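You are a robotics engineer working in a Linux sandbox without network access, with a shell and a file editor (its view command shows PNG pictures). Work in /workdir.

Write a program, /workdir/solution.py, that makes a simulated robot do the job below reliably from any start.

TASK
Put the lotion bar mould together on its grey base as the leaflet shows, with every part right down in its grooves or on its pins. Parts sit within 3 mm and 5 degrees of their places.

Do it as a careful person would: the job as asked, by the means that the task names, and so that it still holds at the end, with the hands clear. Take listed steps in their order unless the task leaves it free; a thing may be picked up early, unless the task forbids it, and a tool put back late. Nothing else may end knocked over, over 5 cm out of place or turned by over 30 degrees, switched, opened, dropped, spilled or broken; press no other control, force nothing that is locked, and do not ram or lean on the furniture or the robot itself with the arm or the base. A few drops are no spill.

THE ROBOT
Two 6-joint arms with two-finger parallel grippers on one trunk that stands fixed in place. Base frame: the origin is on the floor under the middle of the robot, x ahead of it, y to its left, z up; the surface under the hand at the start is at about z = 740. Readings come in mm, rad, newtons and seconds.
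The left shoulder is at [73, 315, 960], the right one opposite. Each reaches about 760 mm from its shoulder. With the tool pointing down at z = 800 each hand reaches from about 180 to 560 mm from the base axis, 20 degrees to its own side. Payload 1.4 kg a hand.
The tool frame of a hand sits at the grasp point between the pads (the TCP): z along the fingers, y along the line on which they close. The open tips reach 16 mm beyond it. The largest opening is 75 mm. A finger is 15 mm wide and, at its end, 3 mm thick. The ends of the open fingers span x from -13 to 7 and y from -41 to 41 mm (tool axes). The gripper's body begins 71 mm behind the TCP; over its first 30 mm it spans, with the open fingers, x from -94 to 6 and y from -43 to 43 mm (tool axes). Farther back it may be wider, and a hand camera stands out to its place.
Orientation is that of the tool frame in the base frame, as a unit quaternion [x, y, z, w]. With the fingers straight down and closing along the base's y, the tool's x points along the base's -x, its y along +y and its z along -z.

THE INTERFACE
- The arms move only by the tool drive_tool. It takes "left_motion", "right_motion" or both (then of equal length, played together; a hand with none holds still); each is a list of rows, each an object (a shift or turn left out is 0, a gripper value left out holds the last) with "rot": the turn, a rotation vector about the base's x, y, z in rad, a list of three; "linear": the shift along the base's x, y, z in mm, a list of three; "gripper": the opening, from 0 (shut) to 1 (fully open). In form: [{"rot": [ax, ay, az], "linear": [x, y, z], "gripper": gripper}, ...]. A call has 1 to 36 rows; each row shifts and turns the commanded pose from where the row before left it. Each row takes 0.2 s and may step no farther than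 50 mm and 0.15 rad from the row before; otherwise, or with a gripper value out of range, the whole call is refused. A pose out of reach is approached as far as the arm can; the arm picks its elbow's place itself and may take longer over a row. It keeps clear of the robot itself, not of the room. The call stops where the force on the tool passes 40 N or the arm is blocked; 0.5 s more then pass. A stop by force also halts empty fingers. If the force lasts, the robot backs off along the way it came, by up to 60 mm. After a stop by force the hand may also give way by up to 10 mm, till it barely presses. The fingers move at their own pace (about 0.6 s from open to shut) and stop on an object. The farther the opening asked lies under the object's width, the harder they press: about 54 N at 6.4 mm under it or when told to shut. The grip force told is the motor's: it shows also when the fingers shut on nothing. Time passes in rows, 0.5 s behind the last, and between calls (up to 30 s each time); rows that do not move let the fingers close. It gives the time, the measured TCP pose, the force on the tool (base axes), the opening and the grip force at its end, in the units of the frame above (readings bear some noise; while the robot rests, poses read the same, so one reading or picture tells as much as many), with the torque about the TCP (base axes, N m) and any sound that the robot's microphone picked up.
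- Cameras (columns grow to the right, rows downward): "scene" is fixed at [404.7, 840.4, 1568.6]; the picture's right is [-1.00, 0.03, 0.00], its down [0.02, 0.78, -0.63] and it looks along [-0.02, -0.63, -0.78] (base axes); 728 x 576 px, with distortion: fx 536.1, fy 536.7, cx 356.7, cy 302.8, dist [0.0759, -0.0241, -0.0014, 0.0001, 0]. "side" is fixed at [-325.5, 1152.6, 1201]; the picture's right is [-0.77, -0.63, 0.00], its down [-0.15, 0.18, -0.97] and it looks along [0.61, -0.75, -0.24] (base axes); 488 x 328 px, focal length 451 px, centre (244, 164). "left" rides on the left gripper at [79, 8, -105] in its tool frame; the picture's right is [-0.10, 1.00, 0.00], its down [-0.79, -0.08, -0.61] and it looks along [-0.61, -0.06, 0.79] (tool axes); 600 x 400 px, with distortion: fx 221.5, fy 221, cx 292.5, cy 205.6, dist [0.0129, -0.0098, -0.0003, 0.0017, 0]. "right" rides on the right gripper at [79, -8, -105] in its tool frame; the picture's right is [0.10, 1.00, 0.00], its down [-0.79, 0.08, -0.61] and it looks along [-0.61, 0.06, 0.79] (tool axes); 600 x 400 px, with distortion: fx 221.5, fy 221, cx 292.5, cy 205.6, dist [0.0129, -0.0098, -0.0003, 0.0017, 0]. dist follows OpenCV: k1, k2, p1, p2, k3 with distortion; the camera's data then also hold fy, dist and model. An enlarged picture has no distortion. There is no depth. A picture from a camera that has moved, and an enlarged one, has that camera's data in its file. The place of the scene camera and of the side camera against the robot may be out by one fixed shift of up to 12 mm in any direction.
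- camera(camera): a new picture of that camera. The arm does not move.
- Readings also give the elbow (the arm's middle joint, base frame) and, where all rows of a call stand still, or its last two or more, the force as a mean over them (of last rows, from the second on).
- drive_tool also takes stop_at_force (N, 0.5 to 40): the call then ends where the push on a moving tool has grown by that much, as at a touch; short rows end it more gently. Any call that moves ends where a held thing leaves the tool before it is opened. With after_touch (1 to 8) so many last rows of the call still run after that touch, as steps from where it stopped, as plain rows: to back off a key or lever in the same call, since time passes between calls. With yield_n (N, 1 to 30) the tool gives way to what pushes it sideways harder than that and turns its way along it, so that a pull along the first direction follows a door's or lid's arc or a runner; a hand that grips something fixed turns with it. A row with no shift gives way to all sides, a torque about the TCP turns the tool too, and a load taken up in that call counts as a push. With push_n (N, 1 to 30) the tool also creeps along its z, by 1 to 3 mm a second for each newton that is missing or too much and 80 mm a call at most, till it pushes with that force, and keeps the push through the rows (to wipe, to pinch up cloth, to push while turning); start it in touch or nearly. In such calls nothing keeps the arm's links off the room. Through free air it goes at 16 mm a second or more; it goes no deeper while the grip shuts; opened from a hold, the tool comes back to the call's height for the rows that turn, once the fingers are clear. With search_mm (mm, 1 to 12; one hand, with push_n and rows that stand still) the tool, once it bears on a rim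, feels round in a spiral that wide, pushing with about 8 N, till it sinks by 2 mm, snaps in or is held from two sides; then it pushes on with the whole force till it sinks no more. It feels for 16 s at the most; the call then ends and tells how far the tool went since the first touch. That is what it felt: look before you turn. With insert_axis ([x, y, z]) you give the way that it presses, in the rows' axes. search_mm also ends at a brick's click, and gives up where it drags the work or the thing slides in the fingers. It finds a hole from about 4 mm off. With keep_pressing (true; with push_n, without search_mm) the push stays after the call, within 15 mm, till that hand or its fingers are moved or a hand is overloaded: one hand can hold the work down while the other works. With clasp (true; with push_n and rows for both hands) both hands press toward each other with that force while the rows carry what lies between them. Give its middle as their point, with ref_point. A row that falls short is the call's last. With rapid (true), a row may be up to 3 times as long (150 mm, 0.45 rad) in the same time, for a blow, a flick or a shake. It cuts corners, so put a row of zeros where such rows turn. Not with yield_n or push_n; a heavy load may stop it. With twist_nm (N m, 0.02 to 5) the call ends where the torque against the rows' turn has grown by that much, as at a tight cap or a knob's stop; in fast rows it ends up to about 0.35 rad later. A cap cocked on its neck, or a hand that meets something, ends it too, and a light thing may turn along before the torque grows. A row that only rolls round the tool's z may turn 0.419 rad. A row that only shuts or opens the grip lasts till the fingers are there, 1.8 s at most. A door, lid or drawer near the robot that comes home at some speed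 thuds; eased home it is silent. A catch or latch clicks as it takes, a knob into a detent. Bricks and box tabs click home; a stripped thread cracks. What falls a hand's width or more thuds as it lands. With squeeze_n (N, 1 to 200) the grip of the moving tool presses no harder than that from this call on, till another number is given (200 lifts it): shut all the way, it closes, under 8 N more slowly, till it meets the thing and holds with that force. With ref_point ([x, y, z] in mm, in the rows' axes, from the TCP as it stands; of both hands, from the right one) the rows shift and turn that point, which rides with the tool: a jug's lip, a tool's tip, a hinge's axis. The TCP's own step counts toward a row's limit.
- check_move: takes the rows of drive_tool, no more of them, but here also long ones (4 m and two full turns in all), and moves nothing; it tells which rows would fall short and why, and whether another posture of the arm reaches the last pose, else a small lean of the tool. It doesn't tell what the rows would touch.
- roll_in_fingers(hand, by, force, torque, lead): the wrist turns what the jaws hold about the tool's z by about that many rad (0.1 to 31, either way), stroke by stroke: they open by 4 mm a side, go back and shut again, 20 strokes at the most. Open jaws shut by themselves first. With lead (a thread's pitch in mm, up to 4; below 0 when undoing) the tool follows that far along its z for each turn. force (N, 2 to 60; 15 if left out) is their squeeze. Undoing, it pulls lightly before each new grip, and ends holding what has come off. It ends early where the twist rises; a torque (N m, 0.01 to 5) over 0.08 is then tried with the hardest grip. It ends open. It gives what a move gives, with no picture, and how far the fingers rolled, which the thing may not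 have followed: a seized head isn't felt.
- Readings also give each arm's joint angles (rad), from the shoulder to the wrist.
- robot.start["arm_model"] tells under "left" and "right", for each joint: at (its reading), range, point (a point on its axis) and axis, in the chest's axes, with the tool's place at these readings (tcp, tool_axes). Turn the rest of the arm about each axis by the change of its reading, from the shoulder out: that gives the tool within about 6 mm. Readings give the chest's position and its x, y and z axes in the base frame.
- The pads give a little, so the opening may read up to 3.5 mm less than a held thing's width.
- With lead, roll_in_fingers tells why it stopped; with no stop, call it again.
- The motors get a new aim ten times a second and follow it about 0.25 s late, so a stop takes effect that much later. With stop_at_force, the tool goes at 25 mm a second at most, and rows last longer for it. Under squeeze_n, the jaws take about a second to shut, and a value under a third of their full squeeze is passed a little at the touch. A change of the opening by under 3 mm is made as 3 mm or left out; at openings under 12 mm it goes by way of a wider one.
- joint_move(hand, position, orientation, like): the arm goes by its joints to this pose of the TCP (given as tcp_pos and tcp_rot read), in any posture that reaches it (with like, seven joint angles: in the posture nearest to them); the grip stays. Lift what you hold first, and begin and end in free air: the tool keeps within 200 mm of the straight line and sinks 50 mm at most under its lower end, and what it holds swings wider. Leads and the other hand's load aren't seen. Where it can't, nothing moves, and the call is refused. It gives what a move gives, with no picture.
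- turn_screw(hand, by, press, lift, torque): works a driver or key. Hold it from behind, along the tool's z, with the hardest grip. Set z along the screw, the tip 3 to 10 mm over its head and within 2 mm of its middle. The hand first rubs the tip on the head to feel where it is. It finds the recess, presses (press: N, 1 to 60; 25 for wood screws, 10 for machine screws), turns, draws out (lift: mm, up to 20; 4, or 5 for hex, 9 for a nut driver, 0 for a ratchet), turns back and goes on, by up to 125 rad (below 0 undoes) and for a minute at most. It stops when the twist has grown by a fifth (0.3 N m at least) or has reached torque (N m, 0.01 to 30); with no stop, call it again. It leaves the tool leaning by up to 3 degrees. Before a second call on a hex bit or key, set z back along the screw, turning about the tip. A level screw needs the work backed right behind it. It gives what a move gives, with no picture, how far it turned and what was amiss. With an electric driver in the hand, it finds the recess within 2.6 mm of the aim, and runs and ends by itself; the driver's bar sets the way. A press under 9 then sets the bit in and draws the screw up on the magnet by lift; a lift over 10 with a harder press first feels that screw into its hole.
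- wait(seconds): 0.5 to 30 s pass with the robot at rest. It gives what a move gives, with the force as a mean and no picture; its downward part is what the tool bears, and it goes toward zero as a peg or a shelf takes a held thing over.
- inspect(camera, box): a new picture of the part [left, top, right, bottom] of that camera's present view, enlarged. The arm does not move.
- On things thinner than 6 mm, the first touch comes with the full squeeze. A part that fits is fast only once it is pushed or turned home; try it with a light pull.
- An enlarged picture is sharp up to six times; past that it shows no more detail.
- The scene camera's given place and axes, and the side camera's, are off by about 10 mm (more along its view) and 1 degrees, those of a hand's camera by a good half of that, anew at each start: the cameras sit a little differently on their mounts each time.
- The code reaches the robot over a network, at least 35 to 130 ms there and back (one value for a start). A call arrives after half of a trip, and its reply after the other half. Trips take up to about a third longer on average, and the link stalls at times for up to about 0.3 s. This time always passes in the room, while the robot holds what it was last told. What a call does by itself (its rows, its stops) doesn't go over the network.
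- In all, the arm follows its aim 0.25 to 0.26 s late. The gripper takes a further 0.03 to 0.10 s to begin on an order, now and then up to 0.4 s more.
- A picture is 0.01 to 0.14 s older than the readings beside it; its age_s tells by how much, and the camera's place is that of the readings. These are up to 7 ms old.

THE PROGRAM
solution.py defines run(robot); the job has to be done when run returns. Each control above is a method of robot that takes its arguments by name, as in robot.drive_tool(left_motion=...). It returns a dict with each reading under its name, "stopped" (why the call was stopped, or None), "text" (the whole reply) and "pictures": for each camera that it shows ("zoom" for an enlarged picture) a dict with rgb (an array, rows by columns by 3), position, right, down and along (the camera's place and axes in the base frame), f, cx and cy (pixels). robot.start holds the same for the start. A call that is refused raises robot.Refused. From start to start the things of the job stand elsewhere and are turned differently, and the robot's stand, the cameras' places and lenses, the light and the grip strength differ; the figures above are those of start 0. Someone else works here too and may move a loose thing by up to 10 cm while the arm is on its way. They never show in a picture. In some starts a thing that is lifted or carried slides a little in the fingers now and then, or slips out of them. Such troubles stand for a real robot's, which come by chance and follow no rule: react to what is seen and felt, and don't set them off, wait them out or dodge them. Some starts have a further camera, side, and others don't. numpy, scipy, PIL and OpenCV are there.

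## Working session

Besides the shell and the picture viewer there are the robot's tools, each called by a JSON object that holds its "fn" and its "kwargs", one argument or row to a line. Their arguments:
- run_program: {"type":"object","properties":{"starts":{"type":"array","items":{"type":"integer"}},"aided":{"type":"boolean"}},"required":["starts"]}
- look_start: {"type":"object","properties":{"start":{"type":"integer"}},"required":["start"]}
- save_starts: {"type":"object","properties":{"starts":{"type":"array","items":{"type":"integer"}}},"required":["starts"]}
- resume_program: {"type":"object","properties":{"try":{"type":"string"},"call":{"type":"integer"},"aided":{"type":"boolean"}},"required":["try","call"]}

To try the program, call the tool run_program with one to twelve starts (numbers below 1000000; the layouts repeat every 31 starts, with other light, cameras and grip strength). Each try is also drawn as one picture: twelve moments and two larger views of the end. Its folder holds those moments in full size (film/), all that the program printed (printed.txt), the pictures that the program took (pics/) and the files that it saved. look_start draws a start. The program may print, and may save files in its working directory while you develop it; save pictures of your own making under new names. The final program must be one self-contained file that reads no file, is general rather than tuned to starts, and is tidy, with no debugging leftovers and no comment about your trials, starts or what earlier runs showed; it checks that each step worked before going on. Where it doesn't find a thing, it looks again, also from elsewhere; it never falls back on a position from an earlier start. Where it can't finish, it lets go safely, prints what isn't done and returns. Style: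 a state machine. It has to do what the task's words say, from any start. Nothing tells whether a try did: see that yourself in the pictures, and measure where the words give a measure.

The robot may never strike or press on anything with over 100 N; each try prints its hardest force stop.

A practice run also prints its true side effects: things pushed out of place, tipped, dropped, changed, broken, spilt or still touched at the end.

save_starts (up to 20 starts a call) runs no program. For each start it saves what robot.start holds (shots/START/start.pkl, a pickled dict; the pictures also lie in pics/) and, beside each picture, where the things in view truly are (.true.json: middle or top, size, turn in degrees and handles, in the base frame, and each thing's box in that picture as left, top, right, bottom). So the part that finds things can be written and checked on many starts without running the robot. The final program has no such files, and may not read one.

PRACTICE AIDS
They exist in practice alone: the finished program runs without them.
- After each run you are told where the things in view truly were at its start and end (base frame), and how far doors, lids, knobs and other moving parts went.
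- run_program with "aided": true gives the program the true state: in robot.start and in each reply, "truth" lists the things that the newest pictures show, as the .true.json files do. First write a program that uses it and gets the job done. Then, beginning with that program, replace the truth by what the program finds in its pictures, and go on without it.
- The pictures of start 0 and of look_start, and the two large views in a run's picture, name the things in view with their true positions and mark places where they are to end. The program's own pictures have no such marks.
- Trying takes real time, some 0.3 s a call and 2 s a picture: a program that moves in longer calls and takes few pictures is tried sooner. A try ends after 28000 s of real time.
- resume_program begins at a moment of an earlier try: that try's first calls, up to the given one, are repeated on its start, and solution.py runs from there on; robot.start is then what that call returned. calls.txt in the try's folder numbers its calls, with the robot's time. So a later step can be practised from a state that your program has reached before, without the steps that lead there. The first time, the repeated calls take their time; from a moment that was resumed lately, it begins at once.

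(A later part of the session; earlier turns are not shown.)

```bash
cd /workdir && wc -l src/*.py && cat src/h_skills.py
```

```text
   251 src/a_geometry.py
    67 src/b_kin.py
   183 src/c_vision.py
   242 src/d_filter.py
   198 src/e_arm.py
   422 src/f_scene.py
   282 src/g_plan.py
   361 src/h_skills.py
   310 src/i_machine.py
  2316 total


# ------------------------------------------------------------------ moving about and looking

CRUISE_HEIGHT = 100.0


def corners_of(body):
    return apply(body.pose(), body.shape.corners)


class Mover:
    """Takes the hands from place to place, over the kit and out of each other's way."""

    def __init__(self, scene):
        self.scene, self.arms = scene, scene.arms
        self.out = set()

    def floor(self):
        return self.scene.board.pose()[2, 3] + CRUISE_HEIGHT

    def travel(self, goals, opening=None, staying=()):
        """Bring each arm named to its goal, or straight over it; any other one retires."""
        for arm in self.out - set(goals) - set(staying):
            self.retire(arm)
        self.out |= set(goals)
        if goals:
            drive({arm: arm.rows_along(arm.high_path(goal, self.floor()), opening) for arm, goal in goals.items()})

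    def retire(self, arm):
        aside = tool_at_tip(shift(270, 470 * arm.side, self.floor() + 90), 0)
        drive({arm: arm.rows_along(arm.high_path(aside, self.floor()))})
        self.out.discard(arm)

    def servo(self, arm, target, tolerance, part):
        """Move and look at a part until the tool is at a target that is worked out anew after each look."""
        for _ in range(3):
            arm.glide(target())
            self.watch(arm, part)
            if gap_between(arm.pose(), target(), [(-20, 0, FINGERTIP), (20, 0, FINGERTIP)]) < tolerance:
                return

    def watch(self, arm, part):
        self.scene.look(arm.camera, corners_of(part))
        if part.refuted():
            part.lost = not isinstance(part.parent, Arm)
            raise Trouble(f"the {part.shape.name} is not where it was")

    def park(self):
        """Swing both arms out to the sides, where they hide nothing from the fixed camera."""
        goals = {arm: tool_at_tip(shift(110, 555 * arm.side, self.floor() + 110) @ turned(z=40 * arm.side), 0)
                 for arm in self.arms}
        self.travel({arm: goal for arm, goal in goals.items() if gap_between(arm.pose(), goal, np.zeros(3)) > 30})
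        self.out.clear()

    def viewpoint(self, arm, spot, aside=0):
        """A pose from which a hand's camera sees a spot of the board beyond the fingertips, or None."""
        spot = apply(self.scene.board.pose(), (*spot, 0))
        away = spot - arm.kinematics.points[0]
        heading = turned(z=np.arctan2(away[1], away[0]) / DEG + aside)
        for back, height, lean in ((50, 140, 10), (90, 140, 20), (130, 140, 28), (180, 150, 36)):
            tool = tool_at_tip(shift(*spot) @ heading @ shift(-back, 0, height), lean)
            if strain(arm, [tool]) < 20 and self.scene.clearance(apply(tool, gripper_points(arm.side, FULL_OPENING))) > 14:
                return tool
        return None

    def peer(self, spot, aside):
        """Look at a spot of the board from one side; tells whether a hand could get there."""
        y = apply(self.scene.board.pose(), (*spot, 0))[1]
        for arm in sorted(self.arms, key=lambda arm: -arm.side * y):
            tool = self.viewpoint(arm, spot, aside)
            if tool is not None:
                self.travel({arm: tool}, FULL_OPENING)
                self.scene.look(arm.camera, self.scene.area(spot, 120, 120))
                return True
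        return False


# ------------------------------------------------------------------ taking and leaving a part

def drawn_back(tool, distance):
    return shift(*distance * retreat(tool)) @ tool


def close_on(scene, arm, part, grasp, approach):
    """Shut the fingers; from then on the part lies flat against the pads, midway between them."""
    arm.grip(0)
    if not arm.feels(grasp.width):
        raise Trouble(f"the fingers did not close on the {part.shape.name}")
    part.rebase(arm)
    part.local = inverse(grasp.local) @ approach @ part.local
    part.loosen((0.5, 1.5, 0.5), (2, 1, 2), inverse(part.local) @ PAD)
    arm.held, arm.grasp = part, grasp
    flush = part.local @ grasp.local
    rows = adjoint(inverse(PAD)) @ arm.against(part)
    scene.belief.observe(rows[[1, 3, 5]], (apply(flush, PAD[:3, 3])[1], *turn_of(flush)[[0, 2]]),
                         (0.5, 0.6 * DEG, 0.6 * DEG))


def take(mover, pick):
    """Grasp the part and draw it straight up. On a thin part the fingertips first feel for the ground."""
    arm, part, grasp = pick.arm, pick.part, pick.grasp

    def above(height):
        return lambda: drawn_back(part.pose() @ pick.approach, height)

    mover.travel({arm: above(grasp.depth + 40)()}, pick.opening)
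    part.loosen(0.7, 0.7)
    mover.watch(arm, part)
    mover.servo(arm, above(grasp.depth + 9), 2.6, part)
    mover.servo(arm, above(0), 2.0, part)
    if grasp.depth < 10:
        arm.glide(above(-2.5)(), pace=1.5, free=False)
    close_on(mover.scene, arm, part, grasp, pick.approach)
    mover.watch(arm, part)
    arm.glide(shift(z=16) @ arm.pose(), pace=4, free=False)


def leave(mover, arm, drop):
    """Let the arm relax, open the fingers a little and draw them up. The part may sink by up to drop mm."""
    scene, part = mover.scene, arm.held
    arm.glide(arm.pose(), free=False)
    scene.jostle()
    scene.look(arm.camera, corners_of(part))
    part.rebase(scene.base)
    arm.held = None
    arm.grip(max(arm.grasp.width + 8, 13))
    part.local = shift(z=-drop / 2) @ part.local
    part.loosen((0.5, 0.5, 0.2 + drop / 2), (1, 0.1 + drop / 4, 1))
    scene.jostle()
    scene.look(arm.camera, corners_of(part))
    arm.glide(drawn_back(arm.pose(), arm.grasp.depth + 12))
    part.loosen((0.5, 0.5, 0.2), (1, 0.2, 1))
    mover.watch(arm, part)


def set_down(mover, arm, goal):
    """Lower the held part on to a rest, given in the base's frame."""
    part = arm.held

    def above(height):
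        return lambda: shift(z=height) @ mover.scene.base.pose() @ goal @ inverse(part.local)

    mover.travel({arm: above(0)()})
    mover.scene.look(arm.camera, corners_of(part))
    mover.servo(arm, above(8), 2.5, part)
    arm.glide(above(-2)(), pace=2.5, free=False)


def hand_over(mover, giver, offer, grasp):
    """Hold the part out in the air, and take it from there with the other hand."""
    scene, part, taker = mover.scene, giver.held, mover.scene.other(giver)

    def behind(distance):
        return lambda: part.pose() @ grasp.local @ shift(z=-distance)

    mover.travel({giver: offer})
    mover.watch(giver, part)
    mover.travel({taker: behind(Planner.RUN_UP)()}, grasp.width + 18, staying=[giver])
    scene.look(taker.camera, corners_of(part))
    for distance, tolerance in ((grasp.depth + 12, 3.0), (0, 2.5)):
        mover.servo(taker, behind(distance), tolerance, part)
    close_on(scene, taker, part, grasp, grasp.local)
    giver.held = None
    giver.grip(giver.grasp.width + 14)
    part.loosen(1.0, 1.5)
    giver.glide(giver.pose() @ shift(z=-giver.grasp.depth - 45), pace=6)
    mover.watch(taker, part)


# ------------------------------------------------------------------ fitting a part

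def swirl(place, count):
    """Poses that ease a part up from a place where it hangs, and go once round it under a growing push."""
    angles = 2.4 * count + np.arange(9) * np.pi / 3
    radii = min(2.5 + count, 6) * np.array([0.5, 1, 1, 1, 1, 1, 1, 0.7, 0])
    heights = (2, -1, -2, -2.5, -3, -3.5, -4, -4.5, -3 - 2 * min(count, 4))
    return [shift(*offset) @ place for offset in zip(radii * np.cos(angles), radii * np.sin(angles), heights)]


class Fitter:
    """Brings the held part to a goal in the base's frame, looking after every move."""

    TRIES = 9

    def __init__(self, mover, arm, goal):
        self.mover, self.scene, self.arm, self.goal = mover, mover.scene, arm, goal
        self.part = arm.held

    def place(self):
        """Where the part is, in the frame of its goal."""
        return inverse(self.scene.base.pose() @ self.goal) @ self.part.pose()

    def tool_for(self, place):
        return self.scene.base.pose() @ self.goal @ place @ inverse(self.part.local)

    def move(self, *places, pace=2.5, free=False):
        self.arm.glide(*map(self.tool_for, places), pace=pace, free=free)
        if not free:
            self.scene.jostle()
        self.mover.watch(self.arm, self.part)

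    def arrive(self):
        self.mover.travel({self.arm: self.tool_for(np.eye(4))})
        self.mover.watch(self.arm, self.part)

    def hover(self, place, tolerance=1.0):
        """Come to rest at a pose in free air; place is a function that gives it."""
        for _ in range(4):
            self.move(place(), pace=6, free=True)
            if gap_between(self.place(), place(), self.part.shape.corners) < tolerance:
                return

    def height(self, end):
        """How high an end (-1 or 1) of the part's underside is over its goal."""
        return apply(self.place(), (end * self.part.shape.high[0], 0, 0))[2]

    def push_home(self):
        """Press the part down and swirl it where it hangs; tells whether it got down.

        Fingertips that reach below a bar stop short on the wall, and the bar drops the last bit.
        A part that is nearly down, and not wedged off its middle, is likewise left to its own weight.
        """
        floor, hung = max(0.0, 3.5 - tip_of(inverse(self.part.local))[2]), 0
        for _ in range(self.TRIES):
            before = self.place()[2, 3]
            self.move(*swirl(shift(z=before), hung) if hung else [shift(z=0.6 * floor - 3)], pace=3.5)
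            along, _, height = self.place()[:3, 3]
            if max(self.height(-1), self.height(1)) < max(floor + 1, 2.5 + min(hung, 2) * (abs(along) < 1.8)):
                return True
            hung = 0 if hung and height < before - 2 else hung + 1
            if hung > (2 if height < 12 else 4):
                break
        return False

    def enter(self, end, goal, mouth_height, tries):
        """Push to a goal that has one end of the part inside its support; tells whether that end went in."""
        for count in range(tries):
            hanging = shift(z=self.height(end) - apply(goal, (end * self.part.shape.high[0], 0, 0))[2]) @ goal
            self.move(*swirl(hanging, count) if count else [], goal, pace=3.5 if count else 2.5)
            if self.height(end) < mouth_height - 2.5:
                return True
        return False

    def fit_post(self):
        """Dip one corner into the socket, slide it to the socket's corner, and stand the post up."""
        depth, corner = BASE_TOP - SOCKET_FLOOR, POST_HALF

        def tilted(aside, height, tilt=4.0):
            return shift(-corner + aside, -corner + aside, depth + height) @ turned(tilt, -tilt) @ shift(corner, corner)

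        self.arrive()
        self.move(tilted(1.0, 14), pace=10, free=True)
        for _ in range(self.TRIES):
            self.hover(lambda: tilted(1.0, 4), 1.8)
            self.move(tilted(1.0, -3), tilted(-2.5, -4), tilted(-1.5, -7, 1.0), pace=1.5)
            if self.place()[2, 3] < depth - 2.5 and self.push_home():
                return
            self.move(shift(z=depth + 5 - self.place()[2, 3]) @ self.place())
        raise Trouble("the post does not find its socket")

    def fit_between(self, supports):
        """Enter the end nearer to the camera into its support, then the other end, and push home."""
        shape = self.part.shape
        entry, back_off, first_pitch = (PIN_TOP - POST_TOP, 0.0, 3.0) if shape is BAR else (WALL_HEIGHT, 1.5, 5.0)

        def mouth(end):
            nominal = apply(self.goal, (end * SOCKET_AT, 0, entry))
            support = min(supports, key=lambda body: np.linalg.norm(body.seat[:2, 3] - nominal[:2]))
            return apply(inverse(self.goal) @ support.local @ inverse(support.seat), nominal)

        def entering(end, along, near, far):
            """The part with its ends so high over their mouths, and shifted along from the mouth of one end."""
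            start, span = mouth(-1), mouth(1) - mouth(-1)
            x = mouth(end)[0] - (end + 1) * SOCKET_AT + along
            return (shift(x, start[1], entry + near) @ turned(z=np.arctan2(span[1], span[0]) / DEG)
                    @ turned(y=(near - far) / (2 * SOCKET_AT) / DEG) @ shift(SOCKET_AT))

        def line_up():
            """Bring the far end over its mouth. An end that comes down beside its groove wedges the supports apart."""
            for _ in range(3):
                goal = entering(1, -0.5 * back_off, -7, 5)
                self.move(goal)
                along, aside, _ = apply(self.place(), (SOCKET_AT, 0, 0)) - apply(goal, (SOCKET_AT, 0, 0))
                if abs(along) < 1.5 and abs(aside) < 1.1:
                    return

        rise = 2 * SOCKET_AT * first_pitch * DEG
        self.arrive()
        for _ in range(self.TRIES // 2):
            self.hover(lambda: entering(-1, back_off, 4, 4 + rise), 2.2)
            if self.enter(-1, entering(-1, back_off, -6, rise - 6), entry, 2):
                line_up()
                if self.enter(1, entering(1, -0.5 * back_off, -8 - back_off, -6), entry, 3) and self.push_home():
                    return
            self.move(shift(z=entry + 5 - min(self.height(-1), self.height(1))) @ self.place())
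        raise Trouble(f"the {shape.name} does not go in")


# ------------------------------------------------------------------ sliding the base

def slide_base(mover, contacts, way_in, goal):
    """Set both shut hands against the base and slide it along the board's x to a goal.

    contacts holds each tool's pose in the base's frame; way_in is the last shift towards it.
    """
    scene, arms, base = mover.scene, mover.arms, mover.scene.base
    sense = np.sign(goal[0, 3] - base.local[0, 3])

    def move(place, rows):
        drive({arm: arm.rows_along([arm.solve(blend(arm.pose(), place @ contacts[arm], share)) for share in eased(rows)])
               for arm in arms})

    def look():
        for arm in arms:
            scene.look(arm.camera)

    def hands():
        return sum(tip_of(arm.pose()) for arm in arms) / 2

    mover.travel({arm: base.pose() @ shift(*-way_in) @ contacts[arm] for arm in arms}, 0)
    look()
    for height, rows in ((12, 8), (0, 4)):
        move(base.pose() @ shift(*-way_in + (0, 0, height)), rows)
        look()
    unloaded = [arm.shortfall.copy() for arm in arms]
    move(base.pose(), 5)
    look()
    for arm in arms:
        touching = tip_of(inverse(base.pose()) @ arm.pose()) - tip_of(contacts[arm])
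        contacts[arm] = shift(5 * sense, touching[1], touching[2]) @ contacts[arm]
    for _ in range(10):
        left = (goal[0, 3] - base.local[0, 3]) * sense
        if left < 8:
            break
        before = hands()
        move(scene.board.pose() @ blend(base.local, goal, min(1.0, 30 / left)), 7)
        base.local = scene.on_board(shift(*(hands() - before)[:2]) @ base.pose())
        base.loosen((4, 3, 0.5), (0.3, 0.8, 1.5))
        with contextlib.suppress(Trouble):
            look()
    for arm, shortfall in zip(arms, unloaded):
        arm.shortfall, contacts[arm] = shortfall, inverse(base.pose()) @ arm.pose()
    move(base.pose() @ shift(*-way_in - (3 * sense, 0, 0)), 5)
    flat = shift(*base.local[:2, 3]) @ turned(z=heading_of(base.local))
    base.put(scene.board, flat, (3, 3, 0.1), (0.05, 0.05, 1.2))
    look()


def draw_base(mover, goal):
    """Hook a fingertip into each near socket and draw the base towards the robot."""
    contacts = {arm: tool_at_tip(shift(-SOCKET_AT, arm.side * SOCKET_AT, BASE_TOP - 9) @ turned(z=-90 * arm.side), 25)
                for arm in mover.arms}
    slide_base(mover, contacts, np.array([0, 0, -16.0]), goal)


def return_base(mover):
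    """Push the base back to its place by its near side."""
    contacts = {arm: shift(-BASE_HALF - 3, arm.side * 85, 14) @ turned(y=-25) @ tool_at_tip(turned(z=-90 * arm.side), 18)
                for arm in mover.arms}
    slide_base(mover, contacts, np.array([12.0, 0, 0]), np.eye(4))
```

```bash
cd /workdir && cat src/i_machine.py
```

```text
# ------------------------------------------------------------------ the job

class Assembly:
    """The state machine. Each state is a method that returns the name of the next one."""

    SETBACKS_PER_PART = 14
    WAY_OUT = {"give_up": "let_go", "let_go": "finish", "finish": "report"}

    def __init__(self, robot):
        belief = Belief()
        self.robot = robot
        self.arms = [Arm(belief, robot, name) for name in ("left", "right")]
        self.overseer = Camera(belief, robot, "scene")
        self.scene = Scene(belief, self.arms)
        self.mover = Mover(self.scene)
        self.finder, self.errand, self.move = None, None, None
        self.setbacks = self.most_seated = self.pushes = self.vain_searches = 0
        self.kit_found = self.hands_know_kit = False
        self.state, self.failed_state = "calibrate", None

    def step(self):
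        try:
            self.state = getattr(self, self.state)()
        except (Trouble, self.robot.Refused, np.linalg.LinAlgError) as trouble:
            print(f"Trouble in state {self.state}: {trouble}")
            self.setbacks, self.failed_state = self.setbacks + 1, self.state
            if self.state in self.WAY_OUT:
                self.state = self.WAY_OUT[self.state]
            else:
                self.state = "give_up" if self.state == "recover" and self.exhausted() else "recover"

    def exhausted(self):
        return self.setbacks > self.SETBACKS_PER_PART

    # -------------------------------------------------------------- how the job stands

    def seated(self, shape=None):
        return [part for part in self.scene.parts if shape in (None, part.shape) and part.seat is not None]

    def lost(self):
        return [part for part in self.scene.parts if part.lost]

    def holder(self):
        return next((arm for arm in self.arms if arm.held), None)

    def open_seats(self):
        """The shape and the free seats of the first step that is not complete."""
        for shape, seats in STEPS:
            free = [seat for seat in seats
                    if not any(np.allclose(seat[:3, 3], part.seat[:3, 3], atol=1) for part in self.seated(shape))]
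            if free:
                return shape, free
        return None, []

    def take_stock(self):
        """Count those parts as seated, and only those, that are seen right down in a seat."""
        base = self.scene.base
        for part in self.scene.parts:
            if part.lost or part.parent in self.arms:
                part.seat = None
            elif part.seat is None:
                for seat, relabel in itertools.product(dict(STEPS)[part.shape], part.shape.symmetries):
                    place, corners = inverse(base.pose() @ seat) @ part.pose() @ relabel, part.shape.corners
                    if (abs(apply(place, corners) - corners) < (5, 5, 2.8)).all():
                        part.rebase(base, relabel)
                        part.seat = seat
        if len(self.seated()) > self.most_seated:
            self.most_seated, self.setbacks = len(self.seated()), 0
        if self.errand and self.errand.part.seat is not None:
            self.errand = None

    def workplace(self):
        """Where on the board both hands reach all of the base."""
        return shift(-np.clip(self.scene.board.pose()[0, 3] - 390, 0, 125))

    def wind_up(self):
        """The state that comes after the last part."""
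        return "push_back" if self.scene.base.local[0, 3] < -20 and self.pushes < 3 else "finish"

    # -------------------------------------------------------------- finding things

    def calibrate(self):
        for arm in self.arms:
            self.scene.calibrate(arm)
        return "find_kit"

    def find_kit(self):
        """Look for the base with the fixed camera, and failing that with the hands' cameras."""
        scene = self.scene
        self.mover.park()
        for camera in [self.overseer] + [arm.camera for arm in self.arms if not arm.held]:
            if camera.parent:
                self.mover.travel({camera.parent: self.mover.viewpoint(camera.parent, (0, 0))})
            scene.photograph(camera)
            for moved in [scene.base, scene.board] if self.kit_found else [scene.board]:
                before = scene.belief.save()
                moved.loosen((100, 100, 0), (0, 0, 20))
                if scene.locate_base(140 if self.kit_found else 280, 32):
                    self.kit_found = True
                    return "survey"
                scene.belief.restore(before)
        raise Trouble("the kit is not in sight")

    def survey(self):
        """Check on all parts with the fixed camera. Its pictures also serve in the search for missing ones."""
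        scene = self.scene
        self.mover.park()
        self.finder = Finder(scene)
        for spot in SURVEY_SPOTS:
            scene.look(self.overseer, scene.area(spot, 170, 130))
            self.finder.keep_view()
            for part in scene.bodies()[2:]:
                if part.parent not in self.arms and part.shown > 30 and abs(scene.on_board(part.pose())[1, 3] - spot[1]) < 130:
                    least = 0.75 if part.shape is WALL and part.seat is None else 0.25
                    part.lost = part.match < least and not scene.locked_in(part)
        scene.in_doubt = False
        for part in self.lost() if not self.hands_know_kit else []:
            upright = [attitude for attitude in attitudes_of(part.shape) if stands(part.shape, attitude)]
            guess = self.finder.best_guess(part, part.local[:2, 3], 330, upright)
            if guess.match > 0.55:
                self.finder.adopt(part, guess)
        return "choose" if self.hands_know_kit else "meet"

    def meet(self):
        """Show the base to both hand cameras, which tells the errors of the arms."""
        scene = self.scene
        self.mover.travel({arm: self.mover.viewpoint(arm, (0, 80 * arm.side)) for arm in self.arms})
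        for arm in self.arms:
            scene.photograph(arm.camera)
            if not scene.locate_base(80, 8):
                raise Trouble(f"the {arm.name} hand's camera does not see the base")
        self.hands_know_kit = True
        return "choose"

    def search(self):
        """Look for a lost part from nearby, starting where it was last known. A find must hold from two sides."""
        part = self.lost()[-1 - self.vain_searches % len(self.lost())]
        last = self.scene.on_board(part.pose())
        spots = sorted(grid((-90, 90), range(-480, 521, 200)), key=lambda spot: np.linalg.norm(spot - last[:2, 3]))
        for spot in [last[:2, 3]] + spots:
            aim = spot
            for count, aside in enumerate((-40, 40, 0)):
                if self.mover.peer(aim, aside):
                    self.finder.keep_view()
                guess = self.finder.best_guess(part, spot, 170, attitudes_of(part.shape))
                if count and guess.parallax > 25 and guess.match > (0.45 if same_place(part.shape, guess.place, last) else 0.6):
                    self.finder.adopt(part, guess)
                    return "choose"
                if guess.match > 0.5:
                    aim = apply(guess.place, part.shape.middle)[:2]
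                elif count:
                    break
        self.setbacks, self.vain_searches = self.setbacks + 4, self.vain_searches + 1
        raise Trouble(f"a {part.shape.name} is missing")

    # -------------------------------------------------------------- part after part

    def choose(self):
        """Decide what comes next. Of a step's seats the hardest is served first, while there is a choice of parts."""
        self.take_stock()
        shape, seats = self.open_seats()
        if self.exhausted():
            return "give_up"
        if self.holder():
            return "route"
        if self.scene.in_doubt:
            return "survey"
        if self.lost():
            return "search"
        if shape is None:
            return self.wind_up()
        if not self.seated() and self.scene.base.local[0, 3] > self.workplace()[0, 3] + 20:
            return "draw"
        parts, prefer = [part for part in self.scene.parts if part.shape is shape and part.seat is None], max
        if self.errand and self.errand.part in parts:
            parts, prefer = [self.errand.part], min
            if stands(shape, parts[0].pose()):
                seats = [self.errand.seat]
        for thorough in (False, True):
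            picks = [Planner(self.scene, seat, thorough).pick(parts) for seat in seats]
            picks = [pick for pick in picks if pick.cost < np.inf]
            if picks:
                self.errand = prefer(picks, key=lambda pick: pick.cost)
                return "pick"
        raise Trouble(f"no hand can bring a {shape.name} to its place")

    def draw(self):
        before = self.scene.base.local[0, 3]
        draw_base(self.mover, self.workplace())
        if self.scene.base.local[0, 3] > before - 10:
            raise Trouble("the base does not come along")
        return "choose"

    def pick(self):
        self.setbacks += 1
        take(self.mover, self.errand)
        return "route"

    def route(self):
        """Decide where the held part goes, from how it has come to lie in the fingers."""
        arm = self.holder()
        hold = arm, arm.held, inverse(arm.held.local), arm.grasp.width
        self.move = Move(np.inf)
        for thorough in (False, True):
            planner = Planner(self.scene, self.errand.seat, thorough)
            if self.move.cost == np.inf and not arm.held.refuted():
                self.move = planner.onward(*hold)
        if self.move.cost == np.inf:
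            self.move = planner.anywhere(*hold)
        if self.move.cost == np.inf:
            raise Trouble(f"there is no place for the {arm.held.shape.name}")
        return self.move.state

    def fit(self):
        arm = self.holder()
        shape = arm.held.shape
        arm.held.rebase(arm, self.move.relabel)
        fitter = Fitter(self.mover, arm, self.move.goal)
        if shape is POST:
            fitter.fit_post()
        else:
            fitter.fit_between(self.seated(POST if shape in (WALL, BAR) else WALL))
        return "release"

    def set_down(self):
        set_down(self.mover, self.holder(), self.move.goal)
        return "release"

    def hand_over(self):
        hand_over(self.mover, self.holder(), self.move.goal, self.move.grasp)
        return "route"

    def release(self):
        arm = self.holder()
        part, fitted = arm.held, self.move.state == "fit"
        height = (inverse(self.scene.base.pose() @ self.move.goal) @ part.pose())[2, 3]
        leave(self.mover, arm, np.clip(height, 0, 5) if fitted else 1.5)
        self.take_stock()
        return "examine" if fitted and part.seat is None else "choose"

    def examine(self):
        """A part that was fitted but does not seem right down is looked at from two other sides."""
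        part = self.errand.part
        for aside in (-40, 40):
            part.loosen((0.5, 0.5, 1.5), (0.5, 0.8, 0.5))
            self.mover.peer(self.scene.on_board(part.pose())[:2, 3], aside)
        part.lost = part.refuted()
        return "choose"

    def push_back(self):
        self.pushes += 1
        return_base(self.mover)
        return "survey"

    # -------------------------------------------------------------- troubles, and the end

    def recover(self):
        """Feel whether a part is still held, free both hands, and look the whole kit over again."""
        scene = self.scene
        for arm in self.arms:
            if arm.held:
                arm.grip(0)
                if not arm.feels(arm.grasp.width):
                    arm.held.rebase(scene.board)
                    arm.held.lost, arm.held = True, None
            elif arm.opening == 0 and arm.width > 1.5:
                arm.grip(min(arm.width + 10, FULL_OPENING))
            if tip_of(arm.pose())[2] < self.mover.floor() - 30:
                arm.glide(drawn_back(arm.pose(), 25), free=False)
        scene.jostle()
        if self.exhausted():
            return "give_up"
        return "find_kit" if self.failed_state in ("calibrate", "find_kit", "survey", "meet") else "survey"

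    def give_up(self):
        """Bring whatever is still held to a rest."""
        arm = self.holder()
        if arm:
            move = Planner(self.scene, None, True).anywhere(arm, arm.held, inverse(arm.held.local), arm.grasp.width)
            if move.cost < np.inf:
                set_down(self.mover, arm, move.goal)
        return "let_go"

    def let_go(self):
        arm = self.holder()
        if arm:
            arm.held = None
            arm.grip(arm.grasp.width + 10)
            arm.glide(drawn_back(arm.pose(), arm.grasp.depth + 12))
        return self.wind_up()

    def finish(self):
        self.mover.park()
        return "report"

    def report(self):
        for shape, seats in STEPS:
            if len(self.seated(shape)) < len(seats):
                print(f"Not done: {len(seats) - len(self.seated(shape))} of {len(seats)} {shape.name}s are not in place.")
        if len(self.seated()) == len(self.scene.parts):
            print("The mould is put together.")
        return None


def run(robot):
    assembly = Assembly(robot)
    while assembly.state:
        assembly.step()
```

```bash
cd /workdir && cat src/a_geometry.py src/e_arm.py
```

```text
"""Puts the lotion bar mould together: posts, walls, teal dividers, pink dividers, lock bars.

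The hand cameras do all the sensing. Edge models of the kit are fitted to their pictures,
and one Kalman filter holds the poses of all parts along with the errors of both arms.
A state machine (class Assembly, at the end) plans, picks, fits and checks part after part.
Lengths are in mm; angles are in rad, or in degrees where a name or a docstring says so.
"""
import contextlib
import copy
import functools
import itertools
from collections import namedtuple

import cv2
import numpy as np
from scipy.spatial import cKDTree
from scipy.spatial.transform import Rotation

DEG = np.pi / 180


class Trouble(Exception):
    """A step did not work; the state machine decides what to do about it."""


# ------------------------------------------------------------------ rigid motions (4 x 4)

def pose(position=(0, 0, 0), turn=(0, 0, 0)):
    result = np.eye(4)
    result[:3, :3] = cv2.Rodrigues(np.array(turn, float))[0]
    result[:3, 3] = position
    return result


def shift(x=0.0, y=0.0, z=0.0):
    return pose((x, y, z))


def turned(x=0.0, y=0.0, z=0.0):
    """A turn by a rotation vector given in degrees."""
    return pose(turn=(x * DEG, y * DEG, z * DEG))


def inverse(motion):
    result = np.eye(4)
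    result[:3, :3] = motion[:3, :3].T
    result[:3, 3] = -motion[:3, 3] @ motion[:3, :3]
    return result


def apply(motion, points):
    return np.asarray(points, float) @ motion[:3, :3].T + motion[:3, 3]


def turn_of(motion):
    return cv2.Rodrigues(np.ascontiguousarray(motion[:3, :3]))[0].ravel()


def angle_of(motion):
    return np.linalg.norm(turn_of(motion))


def heading_of(motion):
    """The direction of the x axis seen from above, in degrees."""
    return np.arctan2(motion[1, 0], motion[0, 0]) / DEG


def blend(first, second, share):
    step = inverse(first) @ second
    return first @ pose(step[:3, 3] * share, turn_of(step) * share)


def gap_between(first, second, points):
    """How far apart two poses put some points, at the most."""
    return np.linalg.norm(apply(first, points) - apply(second, points), axis=-1).max()


def skew(v):
    return np.array([[0, -v[2], v[1]], [v[2], 0, -v[0]], [-v[1], v[0], 0]])


def adjoint(motion):
    """Carries a twist (shift, turn) from a frame's own axes into those of its surroundings."""
    result = np.zeros((6, 6))
    result[:3, :3] = result[3:, 3:] = motion[:3, :3]
    result[:3, 3:] = skew(motion[:3, 3]) @ motion[:3, :3]
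    return result


def angle_about(axis, first, second):
    return np.arctan2(axis @ skew(first) @ second, first @ second - (first @ axis) * (second @ axis))


def spread(mm, degrees):
    """Standard deviations of a twist; each argument is one number or three."""
    return np.r_[np.broadcast_to(mm, 3), np.broadcast_to(degrees, 3) * DEG]


# ------------------------------------------------------------------ the kit
# A part's frame lies in the middle of its underside, with x along it and z up.

TABLE_HEIGHT, BOARD_HEIGHT = 740.0, 9.0
BASE_HALF, BASE_TOP = 102.0, 20.0
SOCKET_AT, SOCKET_HALF, SOCKET_FLOOR = 87.0, 8.6, 8.0
POST_HALF, POST_TOP, PIN_TOP, PIN_RADIUS = 7.9, 54.0, 67.0, 3.1
WALL_HALF, WALL_HEIGHT, GROOVE_AT = 7.9, 42.0, 27.0
RIM = BASE_TOP + WALL_HEIGHT
BEVEL = 0.22  # rounded edges show this far inside the faces


def box(x, y, z):
    """Lower and upper corner from three ranges; a single number r stands for (-r, r)."""
    return np.array([sorted(r) if np.ndim(r) else (-r, r) for r in (x, y, z)], float).T


def prism_edges(outline, low, high):
    edges = []
    for a, b in zip(outline, np.roll(outline, -1, 0)):
        edges += [[(*a, high), (*b, high)], [(*a, low), (*a, high)], [(*a, low), (*b, low)]]
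    return edges


def box_edges(corners):
    (x0, y0, z0), (x1, y1, z1) = corners
    return prism_edges([(x0, y0), (x1, y0), (x1, y1), (x0, y1)], z0, z1)


def ring_edges(x, radius, z):
    points = [(x + radius * np.cos(a), radius * np.sin(a), z) for a in np.linspace(0, 2 * np.pi, 13)]
    return [[a, b] for a, b in zip(points, points[1:])]


def mirrored(quarter):
    """A whole outline from its part in the first quadrant."""
    quarter = np.array(quarter, float)
    return np.r_[quarter, (quarter * (-1, 1))[::-1], -quarter, (quarter * (1, -1))[::-1]]


class Shape:
    """Edges to look for in pictures, and boxes that fill the solid."""

    def __init__(self, name, edges, boxes, headings=(0, 180), two_sided=False):
        self.name = name
        self.edges = np.array(edges, float).reshape(-1, 2, 3)
        self.boxes = np.array(boxes, float).reshape(-1, 2, 3)
        points = np.r_[self.edges, self.boxes].reshape(-1, 3)
        self.low, self.high = points.min(0), points.max(0)
        self.middle = (self.low + self.high) / 2
        self.axis = np.eye(3)[(self.high - self.low).argmax()]
        self.upside_down = shift(z=2 * self.middle[2]) @ turned(180)
        self.symmetries = [turned(z=heading) for heading in headings]
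        self.symmetries += [turn @ self.upside_down for turn in self.symmetries] * two_sided
        self.corners = np.array(list(itertools.product(*zip(self.low, self.high))))
        reach = np.maximum((self.high - self.low) / 2 - 7, 0)
        self.core = self.middle + list(itertools.product(*(np.linspace(-r, r, int(r / 4) + 1) for r in reach)))

    def edges_from(self, eye):
        """The edges, along with the outline of a post's round pin as it shows to an eye."""
        if self is not POST:
            return self.edges
        aside = PIN_RADIUS * np.array([-eye[1], eye[0]]) / (np.linalg.norm(eye[:2]) + 1e-9)
        return np.r_[self.edges, [[(*side, POST_TOP + 0.5), (*side, PIN_TOP - 1.4)] for side in (aside, -aside)]]


SIGNS = list(itertools.product((-1, 1), repeat=2))
QUARTER_TURNS = (0, 90, 180, 270)


def base_shape():
    inner, outer = SOCKET_AT - SOCKET_HALF, SOCKET_AT + SOCKET_HALF
    height = (BEVEL, BASE_TOP - BEVEL)
    edges = box_edges(box(BASE_HALF, BASE_HALF, height))
    for sx, sy in SIGNS:
        edges += box_edges(box((sx * inner, sx * outer), (sy * inner, sy * outer), (SOCKET_FLOOR, height[1])))
    boxes = [box(BASE_HALF, BASE_HALF, (0, SOCKET_FLOOR)), box(inner, BASE_HALF, height),
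             box(BASE_HALF, inner, height)]
    for s in (-1, 1):
        lip = (s * outer, s * BASE_HALF)
        boxes += [box(lip, BASE_HALF, height), box(BASE_HALF, lip, height)]
    return Shape("base", edges, boxes, QUARTER_TURNS)


def post_shape():
    half, core, height = POST_HALF, 3.07, (BEVEL, POST_TOP - BEVEL)
    corner = [(core, core, 0), (half, core, 0), (half, half, 0), (core, half, 0), (core, core, 0)]
    outline = [point[:2] for quarter in QUARTER_TURNS for point in apply(turned(z=quarter), corner)]
    edges = prism_edges(outline, *height) + ring_edges(0, 1.75, PIN_TOP) + ring_edges(0, PIN_RADIUS, PIN_TOP - 1.4)
    boxes = [box(core, core, height), box(2.2, 2.2, (BEVEL, PIN_TOP - 1.4))]
    boxes += [box((sx * core, sx * half), (sy * core, sy * half), height) for sx, sy in SIGNS]
    return Shape("corner post", edges, boxes, QUARTER_TURNS)


def wall_shape():
    tip, end, tongue, web, height = 82.25, 78.35, 2.27, 4.37, (BEVEL, WALL_HEIGHT - BEVEL)
    near, far = GROOVE_AT - 2.65, GROOVE_AT + 2.65
    outline = mirrored([(tip, tongue), (end, tongue), (end, WALL_HALF), (far, WALL_HALF), (far, web),
                        (near, web), (near, WALL_HALF)])
    boxes = [box(tip, tongue, height), box(end, web, height), box(near, WALL_HALF, height),
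             box((far, end), WALL_HALF, height), box((-far, -end), WALL_HALF, height)]
    return Shape("wall", prism_edges(outline, *height), boxes, two_sided=True)


def divider_shape(name, slots_up):
    end, half, near, far = 81.85, 1.95, GROOVE_AT - 2.7, GROOVE_AT + 2.7
    back, slot, lip = (BEVEL, 20.45, WALL_HEIGHT - BEVEL) if slots_up else (WALL_HEIGHT - BEVEL, 21.55, BEVEL)
    side = [(end, back), (end, lip), (far, lip), (far, slot), (near, slot), (near, lip)]
    outline = side + [(-x, z) for x, z in side[::-1]]
    edges = np.array(prism_edges(outline, -half, half))[:, :, [0, 2, 1]]
    boxes = [box(end, half, (back, slot))]
    boxes += [box(x, half, (back, lip)) for x in (near, (far, end), (-far, -end))]
    return Shape(name, edges, boxes)


def bar_shape():
    solid = box(97.9, 8.87, (BEVEL, 10 - BEVEL))
    holes = [edge for x in (-SOCKET_AT, SOCKET_AT) for z in solid[:, 2] for edge in ring_edges(x, 4.6, z)]
    return Shape("lock bar", box_edges(solid) + holes, [solid], two_sided=True)


BASE, POST, WALL, BAR = base_shape(), post_shape(), wall_shape(), bar_shape()
TEAL, PINK = divider_shape("teal divider", True), divider_shape("pink divider", False)

# Where the board's holders take the parts; the board's frame lies under the base's middle.
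STOWED = ([(POST, shift(x, y)) for y in (344, 392) for x in (-28, 28)]
          + [(WALL, shift(y=147 + 49 * i)) for i in range(4)]
          + [(shape, shift(y=-147 - 48 * i)) for i, shape in enumerate((TEAL, PINK, TEAL, PINK))]
          + [(BAR, shift(0, y, 8.4)) for y in (-341, -391)])


def board_shape():
    solids = [box((-159.7, 129.3), 419.3, (-BOARD_HEIGHT, 0)), box(45.7, (326.3, 409.6), (0, 8.75))]
    for shape, place in STOWED:
        y = place[1, 3]
        if shape in (TEAL, PINK):
            solids += [box((sx * 50.8, sx * 68.8), (y + sy * 2.5, y + sy * 9.8), (0, 11.75)) for sx, sy in SIGNS]
        elif shape is BAR:
            solids += [box((s * 55.3, s * 64.5), (y - 12.7, y + 12.7), (0, 8.4)) for s in (-1, 1)]
    return Shape("board", [edge for solid in solids for edge in box_edges(solid)], solids, (0,))


BOARD = board_shape()

# The leaflet's steps: the shape of the part, and its seats in the base's frame.
ACROSS = turned(z=90)
STEPS = [
    (POST, [shift(sx * SOCKET_AT, sy * SOCKET_AT, SOCKET_FLOOR) for sx, sy in SIGNS]),
    (WALL, [turned(z=side) @ shift(0, SOCKET_AT, BASE_TOP) for side in QUARTER_TURNS]),
    (TEAL, [shift(s * GROOVE_AT, 0, BASE_TOP) @ ACROSS for s in (1, -1)]),
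    (PINK, [shift(0, s * GROOVE_AT, BASE_TOP) for s in (1, -1)]),
    (BAR, [shift(s * SOCKET_AT, 0, RIM) @ ACROSS for s in (1, -1)]),
]


# ------------------------------------------------------------------ cameras and arms

def camera_pose(picture):
    return pose(picture["position"], turn_of(np.c_[picture["right"], picture["down"], picture["along"]]))


class Camera(Frame):
    """A camera on an arm or, without one, fixed in the room."""

    def __init__(self, belief, robot, name, arm=None):
        picture = robot.start["pictures"][name]
        self.mount = camera_pose(picture) if arm is None else inverse(arm.reading) @ camera_pose(picture)
        super().__init__(belief, arm, self.mount, spread(13, 1.0) if arm is None else spread(6, 0.35))
        self.robot, self.name = robot, name
        self.lens = picture["f"], np.array([picture["cx"], picture["cy"]])
        self.frame_size = np.array(picture["rgb"].shape[1::-1])

    def picture(self, region=None):
        region = [0, 0, *self.frame_size] if region is None else region
        picture = self.robot.inspect(camera=self.name, box=[float(v) for v in region])["pictures"]["zoom"]
        if self.parent:
            self.parent.reading = camera_pose(picture) @ inverse(self.mount)
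        return View(picture)

    def region_around(self, points):
        """The part of the camera's frame that shows these points of the world."""
        pixels = to_pixels(apply(inverse(self.pose()), points), *self.lens)
        low, high = np.clip([pixels.min(0) - 15, pixels.max(0) + 15], 0, self.frame_size)
        half = self.frame_size / 2 * np.clip(((high - low) / self.frame_size).max(), 0.3, 0.6)
        middle = np.clip((low + high) / 2, half, self.frame_size - half)
        return np.r_[middle - half, middle + half]


def eased(count):
    share = np.arange(1, count + 1) / count
    return share ** 2 * (3 - 2 * share)


def line(start, goal, pace):
    """Poses along a straight way, on average pace mm apart; a degree counts as 4 mm."""
    length = max(np.linalg.norm(goal[:3, 3] - start[:3, 3]), 4 * angle_of(inverse(start) @ goal) / DEG)
    return [blend(start, goal, share) for share in eased(int(length / pace) + 2)]


class Arm(Frame):
    """One arm. Its pose is the tool's true one: the reading, corrected by the errors of the joints.

    Of the twelve errors (local), six last and six change with every move. The joints stick,
    so each is aimed past its goal by its dead band, and by what it has lately fallen short.
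    """

    LASTING, PASSING = np.full(6, 1.3 * DEG), np.array([0.13, 0.12, 0.12, 0.12, 0.12, 0.1]) * DEG
    DEAD_BAND = np.array([0.13, 0.37, 0.12, 0.19, 0.19, 0.13]) * DEG

    def __init__(self, belief, robot, name):
        super().__init__(belief, None, np.zeros(12), np.r_[self.LASTING, self.PASSING])
        start = robot.start
        self.robot, self.name = robot, name
        self.side = 1 if name == "left" else -1
        chest = pose(start["chest position"], turn_of(np.array(start["chest axes"]).T))
        self.kinematics = Kinematics(start["arm_model"][name], chest)
        self.joints, self.reading = self.kinematics.home, self.kinematics.tool
        self.aimed, self.shortfall = self.reading, np.zeros(6)
        self.width = self.opening = start[name + "_width"]
        self.camera = Camera(belief, robot, name, self)
        self.held, self.grasp = None, None

    def true_joints(self):
        return self.joints + self.local[:6] + self.local[6:]

    def pose(self):
        return self.kinematics.forward(self.true_joints())[0] @ inverse(
            self.kinematics.forward(self.joints)[0]) @ self.reading

    def jacobian(self):
        result = np.zeros((6, len(self.belief.covariance)))
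        result[:, self.columns] = np.tile(self.kinematics.forward(self.true_joints())[1], 2)
        return result

    def correct(self, step):
        self.local = self.local + step

    def links(self, joints):
        """The arm behind the gripper's underside, as rods: both ends and a radius."""
        tool = self.kinematics.forward(joints)[0]
        points = [*self.kinematics.skeleton(joints), apply(tool, (-45, 0, -100))]
        return [(a, b, 45) for a, b in zip(points, points[1:])] + [(points[-1], apply(tool, self.camera.mount[:3, 3]), 25)]

    def pieces(self, camera):
        """Convex pieces, as corner points in the world, that cover what a camera may see of the arm."""
        tool, cube = self.pose(), np.array(list(itertools.product((-1, 1), repeat=3)))
        rods = [] if camera is self.camera else self.links(self.true_joints())
        return ([apply(tool, piece) for piece in gripper_pieces(self.width)]
                + [np.r_[a + radius * cube, b + radius * cube] for a, b, radius in rods])

    def gap_to(self, other, tool, other_tool):
        """The room between the links of both arms with their tools at these poses."""
        (points, radii), (other_points, other_radii) = (
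            (np.concatenate([np.linspace(a, b, 8) for a, b, _ in rods]), np.repeat([rod[2] for rod in rods], 8))
            for rods in (self.links(self.solve(tool)), other.links(other.solve(other_tool))))
        return (np.linalg.norm(points[:, None] - other_points, axis=2) - radii[:, None] - other_radii).min()

    def solve(self, tool):
        joints = self.kinematics.solve(tool)
        if self.kinematics.margin(joints) < -4:
            raise Trouble(f"the {self.name} hand cannot reach there")
        return joints

    def rows_along(self, path, opening=None):
        """Rows that take the true joint angles through those of the path, one row for each."""
        here = self.kinematics.solve(self.pose())
        here = self.true_joints() if here is None else here
        low, high = self.kinematics.limits.T + np.array([[0.01], [-0.01]])
        low[2] = self.kinematics.straight + 0.15
        rows, before, lead = [], here, np.zeros(6)
        for joints in path:
            if abs(joints - before).max() > 1e-9:
                lead = self.DEAD_BAND * np.clip((joints - before) / (0.06 * DEG), -1, 1)
            self.goal = self.joints + joints - here
            aim = self.kinematics.forward(np.clip(self.goal + self.shortfall + lead, low, high))[0]
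            step, turn = aim[:3, 3] - self.aimed[:3, 3], turn_of(aim @ inverse(self.aimed))
            pieces = int(max(np.linalg.norm(step) / 49, np.linalg.norm(turn) / 0.148)) + 1
            rows += [{"linear": list(step / pieces), "rot": list(turn / pieces)}] * pieces
            self.aimed, before = aim, joints
        if opening is not None:
            self.opening = opening
            rows[0] = {**rows[0], "gripper": opening / FULL_OPENING}
        return rows

    def straight_path(self, goals, pace):
        stops = [self.pose()] + list(goals)
        return [self.solve(tool) for start, goal in zip(stops, stops[1:]) for tool in line(start, goal, pace)]

    def raised(self, tool, floor):
        """The pose, lifted as far as it takes to have the fingertips and their load above a floor."""
        points = [(0, y, FINGERTIP) for y in (-40, 40)]
        if self.held:
            points = np.r_[points, apply(self.held.local, self.held.shape.corners)]
        return shift(z=max(0.0, floor - apply(tool, points)[:, 2].min())) @ tool

    def high_path(self, goal, floor):
        """A way that rises to the floor, keeps above it, and ends at the goal or straight over it."""
        up, over = self.raised(self.pose(), floor), self.raised(goal, floor)
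        first, last = self.solve(up), self.solve(over)
        count = max(np.linalg.norm(over[:3, 3] - up[:3, 3]) / 28, abs(last - first).max() / 0.085)
        path = self.straight_path([up], 14) if up[2, 3] > self.pose()[2, 3] + 3 else []
        for share in eased(int(count) + 3):
            joints = first + share * (last - first)
            higher = self.kinematics.solve(self.raised(self.kinematics.forward(joints)[0], floor))
            path.append(joints if higher is None else higher)
        return path

    def glide(self, *goals, pace=5.0, free=True):
        drive({self: self.rows_along(self.straight_path(goals, pace))}, free)

    def grip(self, opening, **options):
        """Move the fingers alone."""
        self.opening = opening
        reply = self.robot.drive_tool(**{self.name + "_motion": [{"gripper": opening / FULL_OPENING}]}, **options)
        self.note(reply)

    def feels(self, width):
        """Whether the fingers have stopped on something of this width."""
        return max(0.45 * width, width - 4.5) < self.width < width + 2

    def note(self, reply):
        """Take in the readings after a move."""
        joints = np.array(reply[self.name + "_joint angles"])[Kinematics.JOINTS]
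        travel = abs(joints - self.joints).max()
        self.joints, self.width = joints, reply[self.name + "_width"]
        *vector, scalar = reply[self.name + "_tcp_rot"]
        sine = np.linalg.norm(vector)
        self.reading = pose(reply[self.name + "_tcp_pos"], np.array(vector) / sine * 2 * np.arctan2(sine, scalar))
        self.belief.loosen(self.columns[:6], np.full(6, 0.15 * DEG * travel))
        self.local = np.r_[self.local[:6] + 0.3 * self.local[6:], np.zeros(6)]
        self.belief.reset(self.columns[6:], self.PASSING)
        return travel


def drive(rows_by_arm, free=True):
    """Play rows on one arm or both. Only a move through free air tells what the joints fall short by."""
    robot = next(iter(rows_by_arm)).robot
    length = max(map(len, rows_by_arm.values()))
    for first in range(0, length, 36):
        reply = robot.drive_tool(**{arm.name + "_motion": (rows + [{"linear": [0, 0, 0]}] * length)[:length][first:first + 36]
                                    for arm, rows in rows_by_arm.items()})
        if reply["stopped"]:
            break
    for arm in rows_by_arm:
        travel = arm.note(reply)
        if reply["stopped"]:
            arm.aimed = arm.reading
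        elif free:
            arm.shortfall += np.clip(0.25 + travel, 0, 0.75) * (arm.goal - arm.joints)
    if reply["stopped"]:
        raise Trouble(f"the move was stopped: {reply['stopped']}")
```

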